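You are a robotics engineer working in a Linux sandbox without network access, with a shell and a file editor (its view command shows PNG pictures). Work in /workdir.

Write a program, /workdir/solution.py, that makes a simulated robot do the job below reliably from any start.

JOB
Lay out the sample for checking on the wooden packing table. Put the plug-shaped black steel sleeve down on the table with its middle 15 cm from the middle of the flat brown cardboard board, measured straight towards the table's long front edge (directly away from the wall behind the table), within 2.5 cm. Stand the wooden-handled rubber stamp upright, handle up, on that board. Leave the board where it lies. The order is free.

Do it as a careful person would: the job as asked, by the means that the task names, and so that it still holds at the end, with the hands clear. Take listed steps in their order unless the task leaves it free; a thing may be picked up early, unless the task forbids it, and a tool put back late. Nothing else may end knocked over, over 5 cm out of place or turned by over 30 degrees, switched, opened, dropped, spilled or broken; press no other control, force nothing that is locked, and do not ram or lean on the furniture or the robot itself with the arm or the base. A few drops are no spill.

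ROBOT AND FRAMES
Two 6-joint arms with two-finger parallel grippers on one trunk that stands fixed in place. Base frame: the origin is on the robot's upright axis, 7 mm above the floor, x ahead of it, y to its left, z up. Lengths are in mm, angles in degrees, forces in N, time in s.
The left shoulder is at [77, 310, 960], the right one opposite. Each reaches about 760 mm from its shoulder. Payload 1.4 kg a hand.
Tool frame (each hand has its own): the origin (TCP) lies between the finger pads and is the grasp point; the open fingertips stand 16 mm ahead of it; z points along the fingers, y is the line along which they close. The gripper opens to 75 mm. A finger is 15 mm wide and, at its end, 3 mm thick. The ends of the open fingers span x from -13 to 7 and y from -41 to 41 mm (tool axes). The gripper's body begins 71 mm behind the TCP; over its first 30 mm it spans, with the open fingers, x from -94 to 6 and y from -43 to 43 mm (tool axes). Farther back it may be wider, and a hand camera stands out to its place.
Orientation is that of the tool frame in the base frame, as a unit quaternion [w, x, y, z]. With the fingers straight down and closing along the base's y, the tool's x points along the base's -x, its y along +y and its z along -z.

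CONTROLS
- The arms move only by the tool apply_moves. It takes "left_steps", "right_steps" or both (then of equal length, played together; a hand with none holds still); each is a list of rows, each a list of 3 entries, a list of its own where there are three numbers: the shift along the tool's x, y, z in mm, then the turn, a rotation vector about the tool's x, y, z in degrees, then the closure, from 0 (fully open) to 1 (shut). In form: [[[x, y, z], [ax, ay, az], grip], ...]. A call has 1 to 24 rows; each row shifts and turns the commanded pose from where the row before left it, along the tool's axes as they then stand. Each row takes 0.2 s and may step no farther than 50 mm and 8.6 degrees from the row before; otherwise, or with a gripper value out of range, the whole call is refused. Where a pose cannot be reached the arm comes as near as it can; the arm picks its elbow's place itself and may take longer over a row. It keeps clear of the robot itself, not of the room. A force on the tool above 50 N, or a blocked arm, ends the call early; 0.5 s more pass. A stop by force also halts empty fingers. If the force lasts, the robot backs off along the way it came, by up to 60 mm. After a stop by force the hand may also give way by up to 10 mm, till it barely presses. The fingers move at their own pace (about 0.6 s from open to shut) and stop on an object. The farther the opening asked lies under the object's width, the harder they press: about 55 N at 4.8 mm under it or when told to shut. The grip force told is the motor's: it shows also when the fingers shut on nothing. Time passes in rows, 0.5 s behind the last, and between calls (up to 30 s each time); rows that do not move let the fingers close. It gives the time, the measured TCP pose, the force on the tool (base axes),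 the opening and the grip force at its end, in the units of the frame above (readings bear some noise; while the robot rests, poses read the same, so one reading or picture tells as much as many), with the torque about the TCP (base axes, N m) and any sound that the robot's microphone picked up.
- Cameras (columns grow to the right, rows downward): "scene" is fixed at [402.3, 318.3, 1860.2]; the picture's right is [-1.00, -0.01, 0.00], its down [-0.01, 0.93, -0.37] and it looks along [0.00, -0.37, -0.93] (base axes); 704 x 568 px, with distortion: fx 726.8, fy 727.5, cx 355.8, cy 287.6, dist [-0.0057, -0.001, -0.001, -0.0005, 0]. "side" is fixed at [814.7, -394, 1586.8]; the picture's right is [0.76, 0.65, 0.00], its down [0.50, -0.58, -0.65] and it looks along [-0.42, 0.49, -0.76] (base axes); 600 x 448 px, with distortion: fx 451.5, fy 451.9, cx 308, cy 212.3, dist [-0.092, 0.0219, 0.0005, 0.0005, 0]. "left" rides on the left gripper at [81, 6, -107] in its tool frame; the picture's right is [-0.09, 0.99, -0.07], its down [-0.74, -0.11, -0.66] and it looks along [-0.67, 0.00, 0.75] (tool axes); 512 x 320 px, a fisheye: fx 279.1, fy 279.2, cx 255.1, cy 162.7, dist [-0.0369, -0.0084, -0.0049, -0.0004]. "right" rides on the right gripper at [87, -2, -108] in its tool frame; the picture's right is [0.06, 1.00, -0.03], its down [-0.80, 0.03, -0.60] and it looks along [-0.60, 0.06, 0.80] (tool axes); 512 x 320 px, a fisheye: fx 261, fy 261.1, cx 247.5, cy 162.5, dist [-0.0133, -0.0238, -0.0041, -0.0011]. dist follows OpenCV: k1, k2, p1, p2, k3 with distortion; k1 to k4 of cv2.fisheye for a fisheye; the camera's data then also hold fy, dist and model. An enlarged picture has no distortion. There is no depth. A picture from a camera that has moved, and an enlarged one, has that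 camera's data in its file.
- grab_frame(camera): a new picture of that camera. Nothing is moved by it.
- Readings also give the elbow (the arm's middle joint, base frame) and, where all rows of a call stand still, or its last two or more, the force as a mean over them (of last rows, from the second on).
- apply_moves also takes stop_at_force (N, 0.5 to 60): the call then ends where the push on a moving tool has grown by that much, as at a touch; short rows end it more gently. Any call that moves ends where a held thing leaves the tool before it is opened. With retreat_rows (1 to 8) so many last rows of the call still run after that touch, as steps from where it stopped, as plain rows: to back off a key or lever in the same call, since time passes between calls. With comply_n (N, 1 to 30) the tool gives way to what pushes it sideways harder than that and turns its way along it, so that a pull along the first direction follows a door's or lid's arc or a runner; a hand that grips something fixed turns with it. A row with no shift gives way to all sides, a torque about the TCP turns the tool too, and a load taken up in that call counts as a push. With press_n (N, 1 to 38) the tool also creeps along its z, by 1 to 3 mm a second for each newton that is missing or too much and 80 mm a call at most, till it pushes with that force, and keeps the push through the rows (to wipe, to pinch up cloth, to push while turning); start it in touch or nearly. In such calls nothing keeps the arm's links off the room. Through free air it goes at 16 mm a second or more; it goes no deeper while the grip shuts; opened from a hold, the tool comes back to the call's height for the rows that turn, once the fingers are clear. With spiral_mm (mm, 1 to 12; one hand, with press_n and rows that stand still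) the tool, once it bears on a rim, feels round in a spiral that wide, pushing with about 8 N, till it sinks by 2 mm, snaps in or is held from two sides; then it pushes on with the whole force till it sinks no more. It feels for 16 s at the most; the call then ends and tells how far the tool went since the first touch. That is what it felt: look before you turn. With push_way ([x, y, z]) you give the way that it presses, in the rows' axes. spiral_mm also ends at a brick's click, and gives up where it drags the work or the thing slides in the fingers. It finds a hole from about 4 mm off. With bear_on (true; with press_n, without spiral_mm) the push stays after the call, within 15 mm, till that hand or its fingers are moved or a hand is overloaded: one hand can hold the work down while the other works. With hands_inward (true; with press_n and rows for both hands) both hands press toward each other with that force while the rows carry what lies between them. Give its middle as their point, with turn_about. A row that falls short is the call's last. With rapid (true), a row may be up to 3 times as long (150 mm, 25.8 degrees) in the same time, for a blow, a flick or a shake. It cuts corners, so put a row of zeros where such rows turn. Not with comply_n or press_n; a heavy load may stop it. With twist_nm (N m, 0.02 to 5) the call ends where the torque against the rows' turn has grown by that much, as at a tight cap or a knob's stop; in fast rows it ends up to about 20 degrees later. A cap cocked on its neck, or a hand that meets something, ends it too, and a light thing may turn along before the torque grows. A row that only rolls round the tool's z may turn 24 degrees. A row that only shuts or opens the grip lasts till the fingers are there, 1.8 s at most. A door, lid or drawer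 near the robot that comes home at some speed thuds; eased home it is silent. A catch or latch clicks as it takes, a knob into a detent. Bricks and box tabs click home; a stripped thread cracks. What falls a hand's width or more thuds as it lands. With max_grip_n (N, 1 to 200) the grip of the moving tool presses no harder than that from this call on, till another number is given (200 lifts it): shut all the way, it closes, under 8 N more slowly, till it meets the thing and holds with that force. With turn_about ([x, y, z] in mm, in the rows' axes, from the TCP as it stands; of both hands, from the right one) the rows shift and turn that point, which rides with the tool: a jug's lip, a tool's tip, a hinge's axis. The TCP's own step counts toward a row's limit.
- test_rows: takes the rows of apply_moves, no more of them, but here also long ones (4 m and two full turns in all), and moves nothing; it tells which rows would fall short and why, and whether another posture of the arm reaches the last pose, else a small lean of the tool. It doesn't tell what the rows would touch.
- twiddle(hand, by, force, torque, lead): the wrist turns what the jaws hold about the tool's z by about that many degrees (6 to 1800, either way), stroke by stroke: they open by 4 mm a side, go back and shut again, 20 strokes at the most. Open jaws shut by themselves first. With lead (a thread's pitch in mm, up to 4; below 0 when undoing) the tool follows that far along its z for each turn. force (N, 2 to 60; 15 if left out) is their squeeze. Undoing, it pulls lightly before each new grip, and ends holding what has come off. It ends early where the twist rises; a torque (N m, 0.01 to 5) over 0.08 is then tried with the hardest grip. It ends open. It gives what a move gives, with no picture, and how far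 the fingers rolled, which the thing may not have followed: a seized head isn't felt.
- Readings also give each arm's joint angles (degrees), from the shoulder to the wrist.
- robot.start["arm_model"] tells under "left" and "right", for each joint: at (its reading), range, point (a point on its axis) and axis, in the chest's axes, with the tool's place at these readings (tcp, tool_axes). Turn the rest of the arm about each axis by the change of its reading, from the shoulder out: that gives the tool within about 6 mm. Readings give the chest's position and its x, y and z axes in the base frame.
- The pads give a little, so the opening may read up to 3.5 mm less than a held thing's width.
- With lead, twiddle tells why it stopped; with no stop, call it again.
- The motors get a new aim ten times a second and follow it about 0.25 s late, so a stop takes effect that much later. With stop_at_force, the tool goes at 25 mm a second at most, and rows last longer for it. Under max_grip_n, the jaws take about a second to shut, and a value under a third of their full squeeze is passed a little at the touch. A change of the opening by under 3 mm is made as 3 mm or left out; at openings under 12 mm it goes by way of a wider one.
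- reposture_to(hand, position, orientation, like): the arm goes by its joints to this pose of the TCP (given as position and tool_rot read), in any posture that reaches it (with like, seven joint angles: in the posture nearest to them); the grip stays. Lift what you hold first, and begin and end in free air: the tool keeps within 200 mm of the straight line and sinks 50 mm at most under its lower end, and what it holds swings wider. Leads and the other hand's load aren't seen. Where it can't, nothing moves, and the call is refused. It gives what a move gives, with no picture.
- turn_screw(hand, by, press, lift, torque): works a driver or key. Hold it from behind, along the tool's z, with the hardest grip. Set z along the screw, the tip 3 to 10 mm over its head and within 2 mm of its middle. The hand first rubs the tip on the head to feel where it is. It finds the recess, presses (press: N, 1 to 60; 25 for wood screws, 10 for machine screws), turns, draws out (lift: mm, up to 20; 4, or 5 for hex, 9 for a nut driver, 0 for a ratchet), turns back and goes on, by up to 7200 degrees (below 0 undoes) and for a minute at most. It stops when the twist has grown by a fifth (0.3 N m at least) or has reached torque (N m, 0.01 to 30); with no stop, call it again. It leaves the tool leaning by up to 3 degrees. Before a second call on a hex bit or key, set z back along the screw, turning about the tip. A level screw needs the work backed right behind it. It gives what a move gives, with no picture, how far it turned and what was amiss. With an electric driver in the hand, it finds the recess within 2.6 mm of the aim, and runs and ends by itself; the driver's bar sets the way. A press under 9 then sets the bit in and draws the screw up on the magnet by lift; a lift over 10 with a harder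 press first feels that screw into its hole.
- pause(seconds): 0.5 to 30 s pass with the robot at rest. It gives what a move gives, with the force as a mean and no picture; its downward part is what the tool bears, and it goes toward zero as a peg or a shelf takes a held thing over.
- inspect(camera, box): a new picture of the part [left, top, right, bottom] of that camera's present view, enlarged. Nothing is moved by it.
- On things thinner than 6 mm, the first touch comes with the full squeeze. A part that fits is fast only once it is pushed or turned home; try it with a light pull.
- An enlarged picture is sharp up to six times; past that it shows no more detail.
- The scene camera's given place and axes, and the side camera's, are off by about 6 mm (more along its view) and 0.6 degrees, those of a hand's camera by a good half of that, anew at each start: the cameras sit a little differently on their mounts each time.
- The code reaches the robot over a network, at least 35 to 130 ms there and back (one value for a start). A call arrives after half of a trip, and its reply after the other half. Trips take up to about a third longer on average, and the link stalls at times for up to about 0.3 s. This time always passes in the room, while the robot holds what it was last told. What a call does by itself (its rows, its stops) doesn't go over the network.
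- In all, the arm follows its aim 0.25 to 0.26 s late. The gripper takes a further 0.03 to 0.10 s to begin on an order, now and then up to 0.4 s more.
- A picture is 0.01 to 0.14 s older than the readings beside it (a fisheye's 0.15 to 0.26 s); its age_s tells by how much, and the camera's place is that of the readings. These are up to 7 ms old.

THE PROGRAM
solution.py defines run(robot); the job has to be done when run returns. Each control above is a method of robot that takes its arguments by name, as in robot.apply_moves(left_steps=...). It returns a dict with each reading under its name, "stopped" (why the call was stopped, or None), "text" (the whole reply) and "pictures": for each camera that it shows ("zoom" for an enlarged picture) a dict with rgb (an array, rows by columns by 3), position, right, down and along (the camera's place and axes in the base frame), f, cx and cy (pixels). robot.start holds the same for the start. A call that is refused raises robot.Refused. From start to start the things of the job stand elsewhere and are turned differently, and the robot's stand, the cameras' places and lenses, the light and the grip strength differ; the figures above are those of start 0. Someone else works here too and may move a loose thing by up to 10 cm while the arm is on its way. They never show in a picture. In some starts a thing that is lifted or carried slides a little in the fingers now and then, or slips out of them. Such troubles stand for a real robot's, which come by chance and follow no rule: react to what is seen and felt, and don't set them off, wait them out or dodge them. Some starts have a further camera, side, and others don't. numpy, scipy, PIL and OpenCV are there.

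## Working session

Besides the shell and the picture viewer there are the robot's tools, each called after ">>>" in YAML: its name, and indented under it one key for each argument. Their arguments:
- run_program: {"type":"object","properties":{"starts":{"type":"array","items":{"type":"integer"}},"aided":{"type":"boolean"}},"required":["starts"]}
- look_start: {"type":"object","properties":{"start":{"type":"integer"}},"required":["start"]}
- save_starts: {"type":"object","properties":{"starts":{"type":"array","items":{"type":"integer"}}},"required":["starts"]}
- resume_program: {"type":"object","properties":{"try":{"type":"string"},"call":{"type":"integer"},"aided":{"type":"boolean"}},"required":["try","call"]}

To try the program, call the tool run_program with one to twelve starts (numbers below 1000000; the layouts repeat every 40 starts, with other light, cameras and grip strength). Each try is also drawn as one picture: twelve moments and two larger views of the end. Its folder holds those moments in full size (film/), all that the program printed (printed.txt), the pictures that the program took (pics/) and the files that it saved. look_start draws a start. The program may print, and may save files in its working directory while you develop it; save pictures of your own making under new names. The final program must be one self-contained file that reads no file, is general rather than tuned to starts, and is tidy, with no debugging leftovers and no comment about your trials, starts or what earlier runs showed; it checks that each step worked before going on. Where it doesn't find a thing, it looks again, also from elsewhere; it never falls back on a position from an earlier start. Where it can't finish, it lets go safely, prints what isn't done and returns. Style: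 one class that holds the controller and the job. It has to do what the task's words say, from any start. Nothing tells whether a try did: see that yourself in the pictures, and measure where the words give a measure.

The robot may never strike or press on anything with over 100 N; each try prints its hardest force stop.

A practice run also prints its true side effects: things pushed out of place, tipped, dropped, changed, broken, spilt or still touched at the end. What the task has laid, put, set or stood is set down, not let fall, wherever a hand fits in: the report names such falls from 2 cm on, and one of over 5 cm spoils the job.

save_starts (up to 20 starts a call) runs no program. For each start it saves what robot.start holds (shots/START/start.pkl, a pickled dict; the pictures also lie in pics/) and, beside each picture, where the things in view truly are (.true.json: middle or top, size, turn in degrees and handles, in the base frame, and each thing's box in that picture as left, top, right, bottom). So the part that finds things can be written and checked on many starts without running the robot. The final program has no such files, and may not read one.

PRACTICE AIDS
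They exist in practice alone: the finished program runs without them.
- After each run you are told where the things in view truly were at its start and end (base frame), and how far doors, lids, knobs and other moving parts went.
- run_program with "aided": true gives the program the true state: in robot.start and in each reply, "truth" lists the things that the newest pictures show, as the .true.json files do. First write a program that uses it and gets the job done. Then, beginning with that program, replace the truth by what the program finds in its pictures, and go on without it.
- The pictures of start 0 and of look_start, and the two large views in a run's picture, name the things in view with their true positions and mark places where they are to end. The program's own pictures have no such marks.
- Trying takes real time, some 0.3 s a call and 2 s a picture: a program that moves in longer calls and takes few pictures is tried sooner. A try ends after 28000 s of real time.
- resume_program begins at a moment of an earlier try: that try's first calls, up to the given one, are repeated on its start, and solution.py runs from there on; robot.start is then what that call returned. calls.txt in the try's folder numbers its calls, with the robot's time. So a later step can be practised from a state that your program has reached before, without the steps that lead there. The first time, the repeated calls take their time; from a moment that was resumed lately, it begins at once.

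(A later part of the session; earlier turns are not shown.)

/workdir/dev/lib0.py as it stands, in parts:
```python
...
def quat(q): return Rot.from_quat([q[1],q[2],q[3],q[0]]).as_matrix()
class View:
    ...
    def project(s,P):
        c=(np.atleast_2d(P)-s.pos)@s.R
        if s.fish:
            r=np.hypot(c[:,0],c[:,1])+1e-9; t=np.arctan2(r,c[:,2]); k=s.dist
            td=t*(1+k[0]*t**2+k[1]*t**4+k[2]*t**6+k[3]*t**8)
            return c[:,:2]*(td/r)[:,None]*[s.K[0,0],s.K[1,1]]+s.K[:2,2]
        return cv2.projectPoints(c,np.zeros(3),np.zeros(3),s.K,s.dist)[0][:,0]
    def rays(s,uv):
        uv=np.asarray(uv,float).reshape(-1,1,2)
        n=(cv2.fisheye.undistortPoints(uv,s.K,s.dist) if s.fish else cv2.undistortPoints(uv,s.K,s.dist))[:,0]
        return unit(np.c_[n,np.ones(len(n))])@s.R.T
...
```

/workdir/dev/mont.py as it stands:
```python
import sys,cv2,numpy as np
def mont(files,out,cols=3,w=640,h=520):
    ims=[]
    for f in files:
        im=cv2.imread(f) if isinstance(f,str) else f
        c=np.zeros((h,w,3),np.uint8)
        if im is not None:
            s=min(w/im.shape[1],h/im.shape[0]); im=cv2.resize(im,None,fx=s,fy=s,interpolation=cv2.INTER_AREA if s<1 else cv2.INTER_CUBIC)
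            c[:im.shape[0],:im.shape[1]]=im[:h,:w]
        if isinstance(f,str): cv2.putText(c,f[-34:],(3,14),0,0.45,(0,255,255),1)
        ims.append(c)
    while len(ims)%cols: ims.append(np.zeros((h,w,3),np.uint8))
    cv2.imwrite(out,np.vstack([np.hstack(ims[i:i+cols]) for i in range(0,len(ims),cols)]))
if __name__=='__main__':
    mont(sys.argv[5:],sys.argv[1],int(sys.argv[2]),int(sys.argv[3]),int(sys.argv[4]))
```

>>> run_program:
  starts: [0]
  aided: true

```text
start 0: the program ran to its end; ended at 42 s after 47 calls; force stops 0; side effects: none; picture: runs/004_start0/film.png
truly, at the start (base frame, mm): steel sleeve middle [382.0, 149.0, 856.0], turned -168.0 degrees; packing table top top [693.0, 64.0, 845.0], turned -83.0 degrees; rubber stamp middle [427.0, -167.0, 882.0], turned 67.0 degrees; cardboard offcut middle [695.0, -50.0, 847.0], turned 97.0 degrees; cardboard crumb middle [490.0, -339.0, 846.0], turned -142.0 degrees; cardboard crumb middle [570.0, -182.0, 847.0], turned 101.0 degrees; cardboard crumb middle [537.0, -323.0, 847.0], turned -96.0 degrees; cardboard crumb middle [572.0, -260.0, 846.0], turned -136.0 degrees; cardboard crumb middle [593.0, -219.0, 846.0], turned -136.0 degrees; cardboard crumb middle [597.0, -297.0, 846.0], turned 108.0 degrees; shop scale tare button middle [631.0, 287.0, 907.0], slid to -0.0 (shut 0.0, open 2.0); shop scale middle [684.0, 428.0, 1048.0], turned -44.0 degrees
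truly, at the end (base frame, mm): steel sleeve middle [382.0, 149.0, 856.0], turned -168.0 degrees; packing table top top [693.0, 64.0, 845.0], turned -83.0 degrees; rubber stamp middle [701.0, -43.0, 887.0], turned 73.0 degrees; cardboard offcut middle [695.0, -50.0, 847.0], turned 97.0 degrees; cardboard crumb middle [570.0, -182.0, 847.0], turned 101.0 degrees; cardboard crumb middle [593.0, -219.0, 846.0], turned -136.0 degrees; cardboard crumb middle [572.0, -260.0, 846.0], turned -136.0 degrees; cardboard crumb middle [597.0, -297.0, 846.0], turned 108.0 degrees; cardboard crumb middle [537.0, -323.0, 847.0], turned -96.0 degrees; cardboard crumb middle [490.0, -339.0, 846.0], turned -142.0 degrees; shop scale tare button middle [631.0, 287.0, 907.0], slid to -0.0 (shut 0.0, open 2.0); shop scale middle [684.0, 428.0, 1048.0], turned -44.0 degrees; batch card middle [600.0, -477.0, 846.0], turned -111.0 degrees
truly, parts that move: shop scale tare button slides from 0 (shut) to 2 (open) mm: -0 at the start, -0 to -0 on the way, -0 at the end
'foot_top_z': [869.0, 945.0], 'handles': [[423.0, -161.0, 928.0]]}
over t 22.2 cmd [695. -50. 945.] err [-1.8 -5.2  1.7] rot [ 0.2  0.3 -0.7] F [-13.5, -6.0, -2.8] gap 25.6 21.6 None
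{'name': 'rubber stamp', 'centre': [700.0, -44.0, 920.0], 'size': [60.0, 31.0, 76.0], 'yaw': 72.0, 'tilt': 1, 'foot_top_z': [882.0, 958.0], 'handles': [[701.0, -44.0, 941.0]]}
down 20 t 23.5 cmd [695. -50. 930.] err [-2.2 -4.6  1.4] rot [-0.1  0.5 -0.7] F [1.5, 0.5, 1.2] gap 25.6 21.5 None
down 17 t 24.7 cmd [695. -50. 927.] err [-2.2 -4.6  2.4] rot [-0.1  0.5 -0.7] F [-0.6, -0.5, -0.1] gap 25.6 21.9 None
down 14 t 25.8 cmd [695. -50. 924.] err [-1.3 -4.5  5. ] rot [ 0.2  0.2 -0.7] F [2.7, 0.6, 0.7] gap 25.6 21.8 None
down 11 t 27.0 cmd [695. -50. 921.] err [-1.  -4.3  5.7] rot [ 0.1  0.2 -0.6] F [1.4, 1.1, 1.5] gap 25.6 21.8 None
down 8 t 28.1 cmd [695. -50. 918.] err [-0.8 -4.4  5.8] rot [ 0.2  0.2 -0.5] F [0.5, 1.4, 1.9] gap 25.6 22.1 None
down 5 t 29.3 cmd [695. -50. 915.] err [-0.6 -3.9  7.4] rot [ 0.2  0.1 -0.5] F [0.4, -0.7, 2.5] gap 25.6 20.9 None
down 2 t 30.4 cmd [695. -50. 912.] err [-1.4 -4.2  5.2] rot [ 0.1  0.2 -0.6] F [-1.2, 0.6, 1.3] gap 25.6 21.8 None
down -1 t 31.6 cmd [695. -50. 909.] err [-0.5 -3.6  7. ] rot [ 0.2  0.  -0.5] F [0.6, -0.4, 0.4] gap 25.6 21.2 None
down -4 t 32.7 cmd [695. -50. 906.] err [-0.9 -3.8  6.2] rot [ 0.2  0.  -0.5] F [1.3, -0.5, 1.5] gap 25.3 20.9 None
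down -7 t 33.9 cmd [695. -50. 903.] err [ 0.2 -3.5  9.2] rot [ 0.3 -0.2 -0.5] F [-0.7, 0.0, 1.5] gap 25.3 22.1 None
down -10 t 35.0 cmd [695. -50. 900.] err [ 2.6 -2.3 11.5] rot [ 0.6 -1.  -0.6] F [1.9, 0.4, 1.5] gap 25.3 21.2 None
down -13 t 36.2 cmd [695. -50. 897.] err [ 3.1 -2.  14.3] rot [ 0.7 -1.2 -0.5] F [2.5, -0.2, 1.8] gap 25.3 21.6 None
down -16 t 37.3 cmd [695. -50. 894.] err [ 3.5 -2.1 17.2] rot [ 0.9 -1.4 -0.5] F [0.5, -0.4, 3.3] gap 25.3 22.0 None
{'name': 'rubber stamp', 'centre': [703.0, -43.0, 887.0], 'size': [60.0, 31.0, 76.0], 'yaw': 72.0, 'tilt': 1, 'foot_top_z': [849.0, 925.0], 'handles': [[703.0, -43.0, 908.0]]}
ease t 38.2 cmd [695. -50. 910.] err [ 1.5 -2.9  2. ] rot [ 0.5 -0.6 -0.6] F [-10.7, -3.4, -1.4] gap 25.3 21.0 None
open t 39.6 cmd [695. -50. 910.] err [ 1.5 -2.9  2.1] rot [ 0.3 -0.7 -0.3] F [2.3, 0.6, 0.3] gap 74.9 0.0 None
back t 40.8 cmd [647.7 -68.6 951.8] err [ 1.  -2.5 -2.9] rot [-0.   0.1 -0. ] F [2.9, -0.8, -2.0] gap 74.9 0.0 None
back t 42.2 cmd [ 568.7  -99.7 1034.8] err [ 4.7 -2.2 -0.3] rot [ 0.2 -0.3 -0.1] F [5.5, 0.9, 0.9] gap 74.9 0.1 None
```

```bash
cd /workdir && head -16 runs/004_start0/printed.txt | cut -c1-220; cat > dev/showlog.py <<'E'
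import sys,pickle,cv2,numpy as np
from mont import mont
L=pickle.load(open(sys.argv[1]+'/log.pkl','rb')); ims=[]
for i,(tag,cam,box,o,st) in enumerate(L):
    im=np.ascontiguousarray(list(o['pictures'].values())[0]['rgb'][...,::-1]); cv2.putText(im,f'{i} {cam} {tag}',(5,22),0,.7,(0,255,255),2); ims.append(im)
mont(ims,'/workdir/dev/m1.png',5,384,290)
E
python3 dev/showlog.py runs/004_start0
```

```text
up t 2.4 cmd [ 280.6 -176.6 1015. ] err [0.6 0.  0.4] rot [-0.   0.5 -0.2] F [2.4, 0.9, 2.5] gap 74.9 0.0 None
   fk-read [ 0.  -0.  -0.1] [-0.2  0.6 -0.6  0.5 -0.2  0.1]
above20 t 5.1 cmd [ 427. -167.  985.] err [-4.8 -0.2 -1.6] rot [-0.4  0.8  0. ] F [-1.4, 0.4, -1.1] gap 74.9 0.1 None
   fk-read [-0.1 -0.  -0.2] [ 0.3 -0.2  0.5  0.6  0.2  0.2]
above t 9.2 cmd [ 379.2 -184.3  986.8] err [ 0.8 -0.6  0. ] rot [ 0.3  0.2 -0. ] F [4.0, 1.4, 2.7] gap 74.9 0.0 None
   fk-read [-0.2 -0.  -0.2] [-0.3  0.2 -0.2  0.2 -0.4  0. ]
still t 10.1 cmd [ 379.2 -184.3  986.8] err [ 0.7 -0.4 -0.1] rot [0.1 0.2 0. ] F [3.1, 0.5, 1.1] gap 74.9 0.1 None
still t 10.8 cmd [ 379.2 -184.3  986.8] err [ 0.7 -0.4 -0.1] rot [0.1 0.2 0. ] F [1.8, -0.3, 1.8] gap 74.9 0.1 None
pre t 11.8 cmd [ 371.2 -187.2  942.1] err [ 0.3 -0.3  2.9] rot [ 0.3 -0.2  0.1] F [0.6, -0.5, 3.1] gap 74.9 0.0 None
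pre2 t 13.4 cmd [ 399.1 -177.1  923.5] err [-4.3 -1.6 -4.8] rot [-0.1  0.9 -0. ] F [-2.4, -0.7, 2.2] gap 74.9 0.1 None
at t 14.8 cmd [ 427. -167.  905.] err [-4.9 -1.4 -4.2] rot [-0.2  0.8 -0.2] F [-3.2, -1.2, -0.2] gap 74.9 0.0 None
close t 18.4 cmd [ 427. -167.  905.] err [-2.3 -0.7 -2.5] rot [-0.1  0.4 -0.1] F [-3.1, -1.3, 0.2] gap 25.6 21.3 None
lift t 19.6 cmd [ 427. -167.  935.] err [-4.1 -0.9 -7.1] rot [-0.4  1.  -0. ] F [-2.1, -0.7, -4.9] gap 25.6 21.3 None
{'name': 'rubber stamp', 'centre': [423.0, -161.0, 907.0], 'size': [60.0, 31.0, 76.0], 'yaw': 71.0, 'tilt': 1, 'foot_top_z': [869.0, 945.0], 'handles': [[423.0, -161.0, 928.0]]}
over t 22.2 cmd [695. -50. 945.] err [-1.8 -5.2  1.7] rot [ 0.2  0.3 -0.7] F [-13.5, -6.0, -2.8] gap 25.6 21.6 None
{'name': 'rubber stamp', 'centre': [700.0, -44.0, 920.0], 'size': [60.0, 31.0, 76.0], 'yaw': 72.0, 'tilt': 1, 'foot_top_z': [882.0, 958.0], 'handles': [[701.0, -44.0, 941.0]]}
```

View /workdir/dev/m1.png

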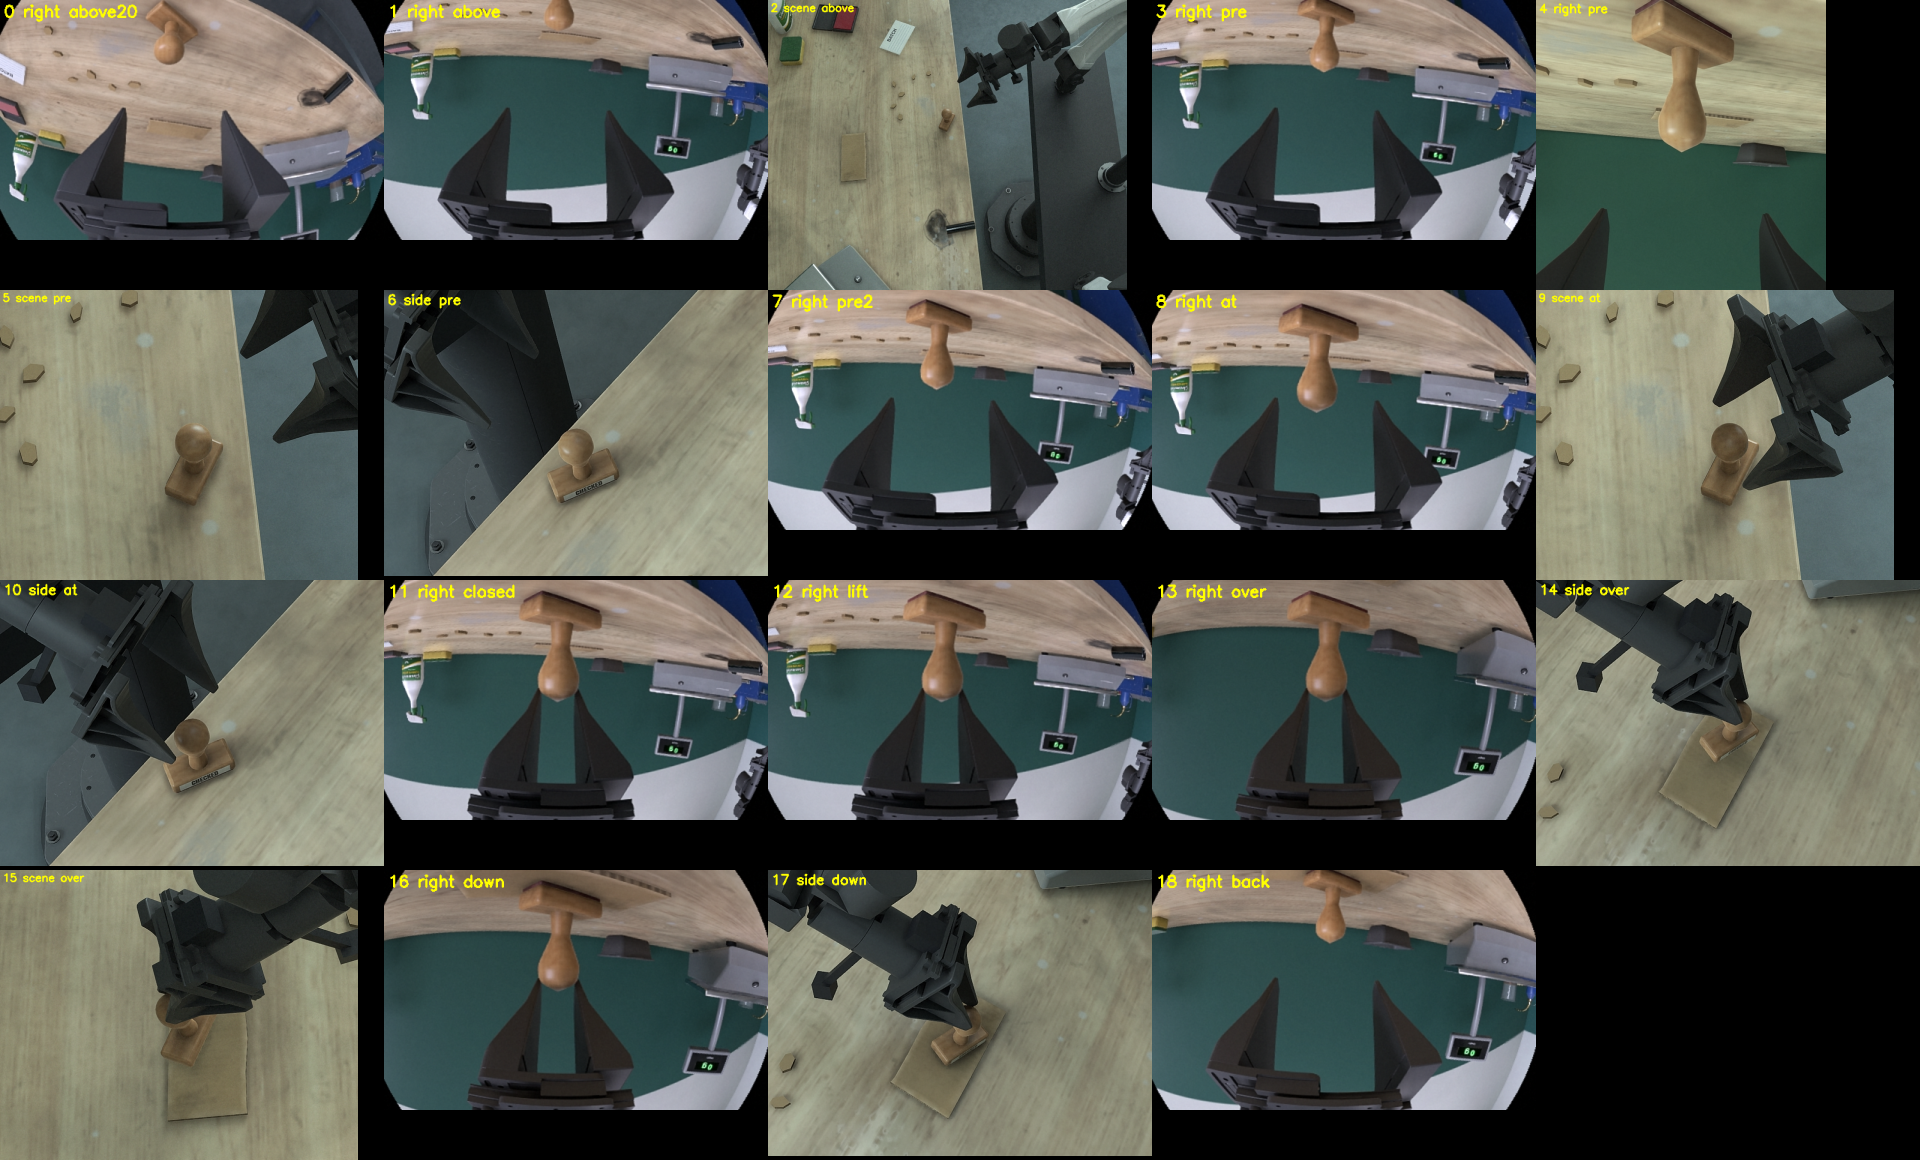

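```bash
cd /workdir/dev
cat > data.py <<'E'
import pickle,json,glob,os,numpy as np
STARTS=sorted(int(os.path.basename(p)) for p in glob.glob('/workdir/shots/*') if os.path.exists(p+'/start.pkl'))
def load(s):
    d=pickle.load(open(f'/workdir/shots/{s}/start.pkl','rb')); T={}; cr=[]
    for f in sorted(glob.glob(f'/workdir/shots/{s}/pics/*.true.json')):
        for t in json.load(open(f))['things']:
            T.setdefault(t['name'],t)
            if t['name']=='cardboard crumb' and t['centre'] not in cr: cr.append(t['centre'])
    T['crumbs']=cr
    return d,T
E
cat > t2.py <<'E'
from lib0 import *; from data import *
np.set_printoptions(precision=2,suppress=True,linewidth=200)
for s in STARTS[:27]:
    d,T=load(s); v=View(d['pictures']['scene']); L=np.log(cv2.GaussianBlur(v.rgb.astype(np.float32),(0,0),.8)+4)
    F=np.dstack([L.mean(2),L[...,0]-L[...,1],L[...,1]-L[...,2]])
    out=[]
    tr={t['name']:t for t in json.load(open(f'../shots/{s}/pics/000_scene.true.json'))['things']}
    for n,k in(('cardboard offcut',[0,1,1]),('rubber stamp',[0,1,1]),('steel sleeve',[-1,0,0])):
        if n not in tr: continue
        l,t,r,b=tr[n]['box']; P=F[max(t-30,0):b+30,max(l-30,0):r+30].reshape(-1,3); P=P[(P[:,1]+P[:,2]>.05)]; bg=np.median(P,0)
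        Q=F[max(t-10,0):b+10,max(l-10,0):r+10].reshape(-1,3); o=np.argsort(-(Q@k))[:int((r-l)*(b-t)*.45)]
        if n=='cardboard offcut': out.append(bg)
        out.append(np.median(Q[o],0)-bg)
    b=np.array(T['cardboard offcut']['centre'][:2]); y=np.radians(T['packing table top']['yaw']-90); g=b+150*np.array([np.cos(y),np.sin(y)])
    print(s,*out,'goal-crumb',min([np.linalg.norm(np.array(c[:2])-g) for c in T['crumbs']]+[999]).__round__())
L=pickle.load(open('../runs/004_start0/log.pkl','rb'))
a=L[4][3]['pictures']['zoom']['rgb'][:320,150:420]; b=L[8][3]['pictures']['right']['rgb']
a=cv2.resize(a,None,fx=2.5,fy=2.5,interpolation=cv2.INTER_CUBIC); b=cv2.resize(b,None,fx=2.5,fy=2.5,interpolation=cv2.INTER_CUBIC)
cv2.imwrite('m1.png',np.hstack([b,a])[...,::-1])
E
python3 t2.py
```

```text
0 [4.8  0.03 0.2 ] [-0.12  0.04  0.08] [-0.55  0.16  0.14] [-1.28 -0.15 -0.13] goal-crumb 116
1 [5.24 0.15 0.05] [-0.17  0.04  0.1 ] [-0.33  0.14  0.15] [-1.01 -0.1  -0.14] goal-crumb 282
2 [4.89 0.14 0.12] [-0.23  0.06  0.15] [-0.29  0.15  0.17] [-1.18 -0.16 -0.21] goal-crumb 280
3 [4.8  0.12 0.25] [-0.15  0.05  0.16] [-0.4   0.17  0.29] [-1.26 -0.08 -0.13] goal-crumb 96
4 [4.9  0.14 0.15] [-0.18  0.06  0.1 ] [-0.44  0.17  0.14] [-1.31 -0.17 -0.2 ] goal-crumb 257
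5 [4.83 0.16 0.21] [-0.1   0.05  0.12] [-0.42  0.18  0.24] [-0.99 -0.12 -0.2 ] goal-crumb 144
6 [ 4.97 -0.02  0.11] [-0.2   0.04  0.11] [-0.41  0.12  0.18] [-1.14 -0.1  -0.18] goal-crumb 294
7 [5.08 0.08 0.1 ] [-0.16  0.05  0.12] [-0.51  0.16  0.18] [-1.17 -0.14 -0.16] goal-crumb 130
8 [5.14 0.1  0.25] [-0.18  0.06  0.14] [-0.36  0.18  0.18] [-1.24 -0.06 -0.04] goal-crumb 198
9 [4.97 0.08 0.21] [-0.13  0.04  0.11] [-0.54  0.16  0.21] [-1.04 -0.1  -0.14] goal-crumb 166
10 [4.99 0.12 0.06] [-0.14  0.03  0.13] [-0.36  0.16  0.24] [-1.   -0.05 -0.14] goal-crumb 265
11 [4.72 0.08 0.11] [-0.21  0.05  0.14] [-0.4   0.18  0.25] [-0.97 -0.14 -0.18] goal-crumb 285
12 [4.96 0.07 0.15] [-0.16  0.06  0.11] [-0.34  0.15  0.17] [-0.82 -0.11 -0.11] goal-crumb 999
13 [4.99 0.08 0.18] [-0.19  0.06  0.13] [-0.47  0.19  0.25] [-1.14 -0.1  -0.13] goal-crumb 346
14 [4.85 0.03 0.24] [-0.15  0.05  0.12] [-0.48  0.18  0.22] [-0.94 -0.16 -0.15] goal-crumb 154
15 [4.79 0.15 0.19] [-0.12  0.04  0.12] [-0.36  0.16  0.21] [-1.09 -0.14 -0.18] goal-crumb 166
16 [4.81 0.12 0.18] [-0.17  0.05  0.12] [-0.44  0.18  0.22] [-1.46 -0.19 -0.23] goal-crumb 159
17 [5.21 0.1  0.17] [-0.21  0.06  0.16] [-0.4   0.15  0.22] [-1.2  -0.06 -0.11] goal-crumb 216
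18 [5.29 0.13 0.17] [-0.21  0.05  0.14] [-0.29  0.12  0.18] [-1.29 -0.02 -0.06] goal-crumb 220
19 [4.92 0.12 0.14] [-0.17  0.04  0.1 ] [-0.84  0.19  0.2 ] [-1.11 -0.11 -0.11] goal-crumb 253
20 [5.01 0.09 0.09] [-0.2   0.06  0.15] [-0.31  0.17  0.21] [-1.18 -0.17 -0.16] goal-crumb 377
21 [4.9  0.11 0.15] [-0.22  0.06  0.14] [-0.35  0.15  0.17] [-0.94 -0.13 -0.07] goal-crumb 202
23 [5.   0.08 0.12] [-0.13  0.05  0.11] [-0.45  0.18  0.14] [-1.1  -0.12 -0.14] goal-crumb 205
24 [4.86 0.09 0.08] [-0.14  0.04  0.09] [-0.37  0.16  0.16] [-0.99 -0.09 -0.12] goal-crumb 193
25 [5.08 0.11 0.12] [-0.18  0.04  0.17] [-0.52  0.16  0.25] [-1.14 -0.12 -0.18] goal-crumb 131
26 [4.83 0.09 0.21] [-0.17  0.06  0.14] [-0.51  0.2   0.3 ] [-0.76 -0.08 -0.14] goal-crumb 171
27 [5.22 0.11 0.13] [-0.17  0.05  0.13] [-0.4   0.16  0.17] [-1.04 -0.06 -0.1 ] goal-crumb 348
```

View /workdir/dev/m1.png

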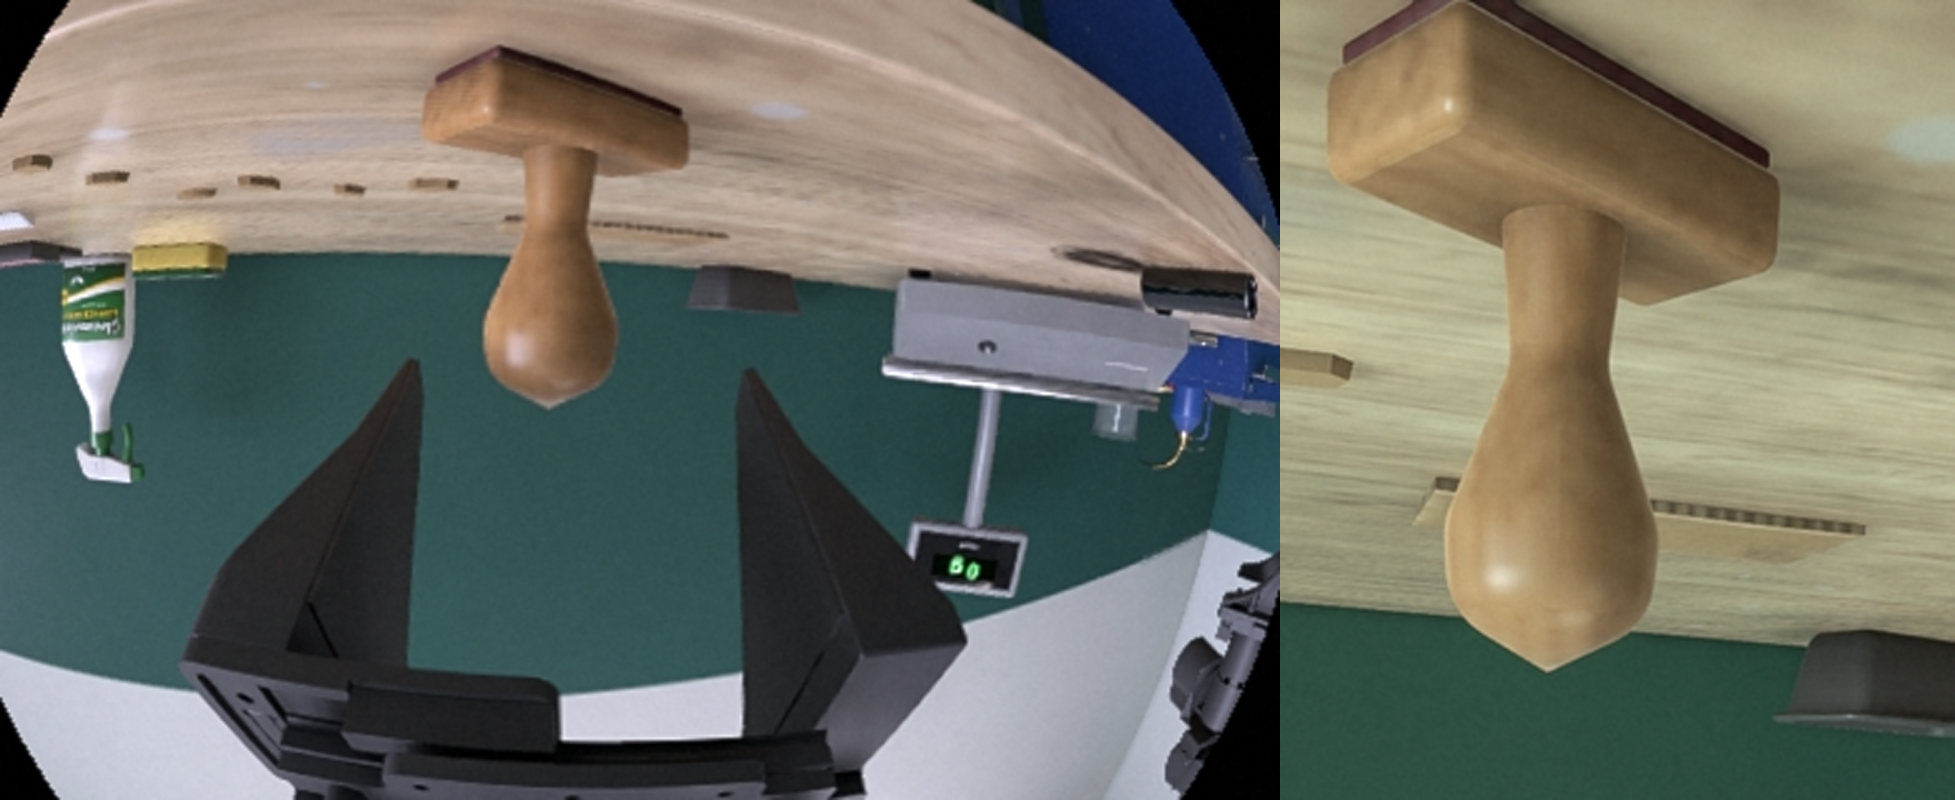

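```bash
cd /workdir/dev && cat > t3.py <<'E'
from lib0 import *; from data import *
from scipy.optimize import least_squares
np.set_printoptions(precision=1,suppress=True,linewidth=200)
def toolview(p,st,h):
    v=View(p); R=quat(st[h+'_tool_rot']); v.pos=R.T@(v.pos-st[h+'_position']); v.R=R.T@v.R; return v
L=pickle.load(open('../runs/004_start0/log.pkl','rb'))
v=toolview(L[8][3]['pictures']['right'],L[8][4],'right')
for n,uv,y in [('tip',(413,360),-38),('in',(423,400),-37.5),('near',(310,603),-37.5),('far',(408,665),-37.5),('out',(232,557),-70),('out',(183,660),-80),('tip',(750,369),38),('in',(738,405),37.5),('near',(845,612),37.5),('near',(862,655),37.5),('far',(745,730),37.5),('out',(955,605),75),('out',(966,640),80)]:
    r=v.rays(np.array(uv)/2.5)[0]; print(n,v.pos+r*(y-v.pos[1])/r[1])
obs=[]
for s in STARTS:
    d,T=load(s)
    for h in('left','right'):
        v=toolview(d['pictures'][h],d,h); g=cv2.GaussianBlur(v.rgb.astype(np.float32),(0,0),.7)[...,0]; tips=[]
        for sg in(-1,1):
            u=v.project([5,sg*38,16])[0].round().astype(int); W=g[u[1]-25:u[1]+35,u[0]-30:u[0]+30]
            lo,hi=np.percentile(W,3),np.percentile(W,60)
            if np.percentile(W[:12],10)<1.9*lo: break
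            n,lab,st,_=cv2.connectedComponentsWithStats((W<(lo+hi)/2).astype(np.uint8)); k=1+np.argmax(st[1:,4]); ys,xs=np.nonzero(lab==k)
            if ys.min()==0: break
            tips.append([xs[ys<=ys.min()+1].mean()+u[0]-30,ys.min()-.5+u[1]-25])
        if len(tips)==2: obs.append((s,h,v,np.array(tips)))
print(len(obs))
def res(p): return np.concatenate([(v.project([[p[0],-p[1],16],[p[0],p[1],16]])-t).ravel() for s,h,v,t in obs])
r=least_squares(res,[5,38],loss='soft_l1',f_scale=5); print(r.x)
P=np.array([[r.x[0],-r.x[1],16],[r.x[0],r.x[1],16]])
for s,h,v,t in obs:
    q=least_squares(lambda d:(v.project(P-d)-t).ravel(),[0,0,0]); print(s,h,v.pos,q.x,q.fun)
E
python3 t3.py
```

```text
tip [  9.4 -38.   10.2]
in [ -2.8 -37.5  12. ]
near [ 16.4 -37.5 -59.8]
far [-37.8 -37.5 -37.3]
out [ -7.3 -70.  -35.2]
out [-18.2 -80.  -55.3]
tip [ 6.5 38.  15. ]
in [-5.3 37.5 16.8]
near [ 12.8  37.5 -57.1]
near [ 13.9  37.5 -65.4]
far [-49.6  37.5 -46.9]
out [-10.2  75.  -42.5]
out [-17.6  80.  -47.1]
37
[ 5.2 39.5]
0 left [  80.4    5.6 -107.1] [-1.  -0.3  3. ] [-0. -0.  0.  0.]
0 right [  86.5   -1.4 -107.4] [-0.7  1.1 -0.8] [ 0.  -0.1 -0.   0.1]
1 left [  85.8    3.4 -109. ] [-1.9 -3.8  0.5] [-0.  -0.3  0.   0.3]
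2 left [  89.7    2.6 -110.5] [-1.9  3.8  2.2] [-0. -0.  0.  0.]
2 right [  86.9   -9.3 -107.2] [ 0.2 -0.1  1.5] [-0.1  0.3  0.1 -0.3]
3 left [  83.9    2.8 -110.1] [-3.6  7.1 -2. ] [-0.1 -0.5  0.1  0.5]
3 right [  81.7   -6.3 -106.4] [-1.3 -1.8  0.2] [-0.  -0.2 -0.   0.2]
4 left [  85.5   13.3 -110.9] [-4.3 -1.8  5.4] [ 0.1  0.5 -0.1 -0.5]
4 right [  82.6   -3.5 -107.3] [ 0.1  1.8 -0.8] [-0.1  0.9  0.1 -0.9]
5 right [  78.9   -3.1 -107.9] [-3.3  0.3  4. ] [-0.1  0.8  0.2 -0.8]
6 left [  84.2   11.7 -110.5] [-1.4  0.7  4.1] [ 0.   0.2 -0.  -0.2]
8 left [  82.6    4.9 -105.2] [ 2.8 -1.9 -1.4] [ 0.   0.3 -0.  -0.3]
8 right [  78.6   -8.4 -108. ] [ 1.  -1.2 -6.1] [-0.  -0.4 -0.   0.4]
11 left [  81.7   13.4 -106.6] [0.2 0.6 2.1] [ 0.   0.5  0.  -0.5]
11 right [  86.3   -5.1 -107.7] [ 5.8 -2.3 -2.9] [-0.  0.  0. -0.]
12 left [  87.4    8.4 -109. ] [-0.1 -1.3 -0.6] [-0. -0.  0.  0.]
14 left [  83.2    6.2 -109.9] [ 0.9 -2.   0.8] [-0.  -0.3  0.   0.3]
14 right [  83.6   -9.4 -105.8] [ 3.3 -2.2 -0.2] [ 0.1 -0.4 -0.1  0.4]
17 left [  82.1    5.9 -110.4] [-2.1  1.6  1.7] [-0.  -0.3  0.   0.2]
19 left [  86.9   13.1 -108.3] [ 4.7  2.1 -1.8] [-0.  -0.1  0.   0.1]
23 right [  83.7  -10.2 -106.3] [ 7.2 -1.5 -4.7] [-0.  -0.1 -0.   0.1]
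24 left [  81.1   13.  -108.7] [-1.7  0.7 -2.9] [ 0.   0.2 -0.  -0.2]
26 left [  84.     9.1 -108.3] [ 3.9 -2.3  4. ] [ 0.  -1.6 -0.   1.5]
40 left [  81.7    2.1 -110.7] [ 2.9 -3.6 -1.5] [ 0.1  0.5 -0.1 -0.5]
40 right [  80.5   -5.2 -110.4] [ 0.5  0.8 -2.3] [-0.   0.7  0.1 -0.7]
41 left [  90.3    4.  -111.1] [ 2.4 -0.3 -2.4] [ 0.   0.4 -0.  -0.4]
42 left [  88.2   12.  -110. ] [ 1.4  1.2 -1.7] [ 0.   0.1 -0.  -0.1]
42 right [  84.4   -4.6 -106.9] [ 3.  -2.  -4.6] [ 0.  -0.4 -0.   0.4]
43 left [  85.     7.7 -108.4] [-2.6 -0.4 -0.8] [ 0.   0.1 -0.  -0.1]
43 right [  84.7  -11.8 -108.6] [-4.2  1.8  2.7] [-0.  0.  0. -0.]
44 left [  86.2    3.  -107.1] [-0.9 -0.8 -0.4] [ 0.   0.1 -0.  -0.1]
44 right [  87.1   -5.2 -108. ] [ 0.4  2.4 -0.6] [-0.   0.1  0.  -0.1]
45 right [  87.7   -2.5 -108.1] [-5.7  2.5  3.1] [ 0.  -0.3 -0.   0.3]
46 left [  86.5    3.2 -108.7] [ 1.7 -1.3 -1.9] [-0.  -0.2  0.   0.2]
48 left [  80.8    7.4 -108.1] [-14.   -7.3  20. ] [ 0.1  0.5 -0.  -0.5]
48 right [  78.    -0.7 -104.6] [ 1.9 -4.1 -1.4] [ 0.   0.8  0.  -0.8]
52 left [  85.5    9.8 -108.8] [ 4.8  3.6 -3.1] [-0.  -0.2 -0.   0.2]
```

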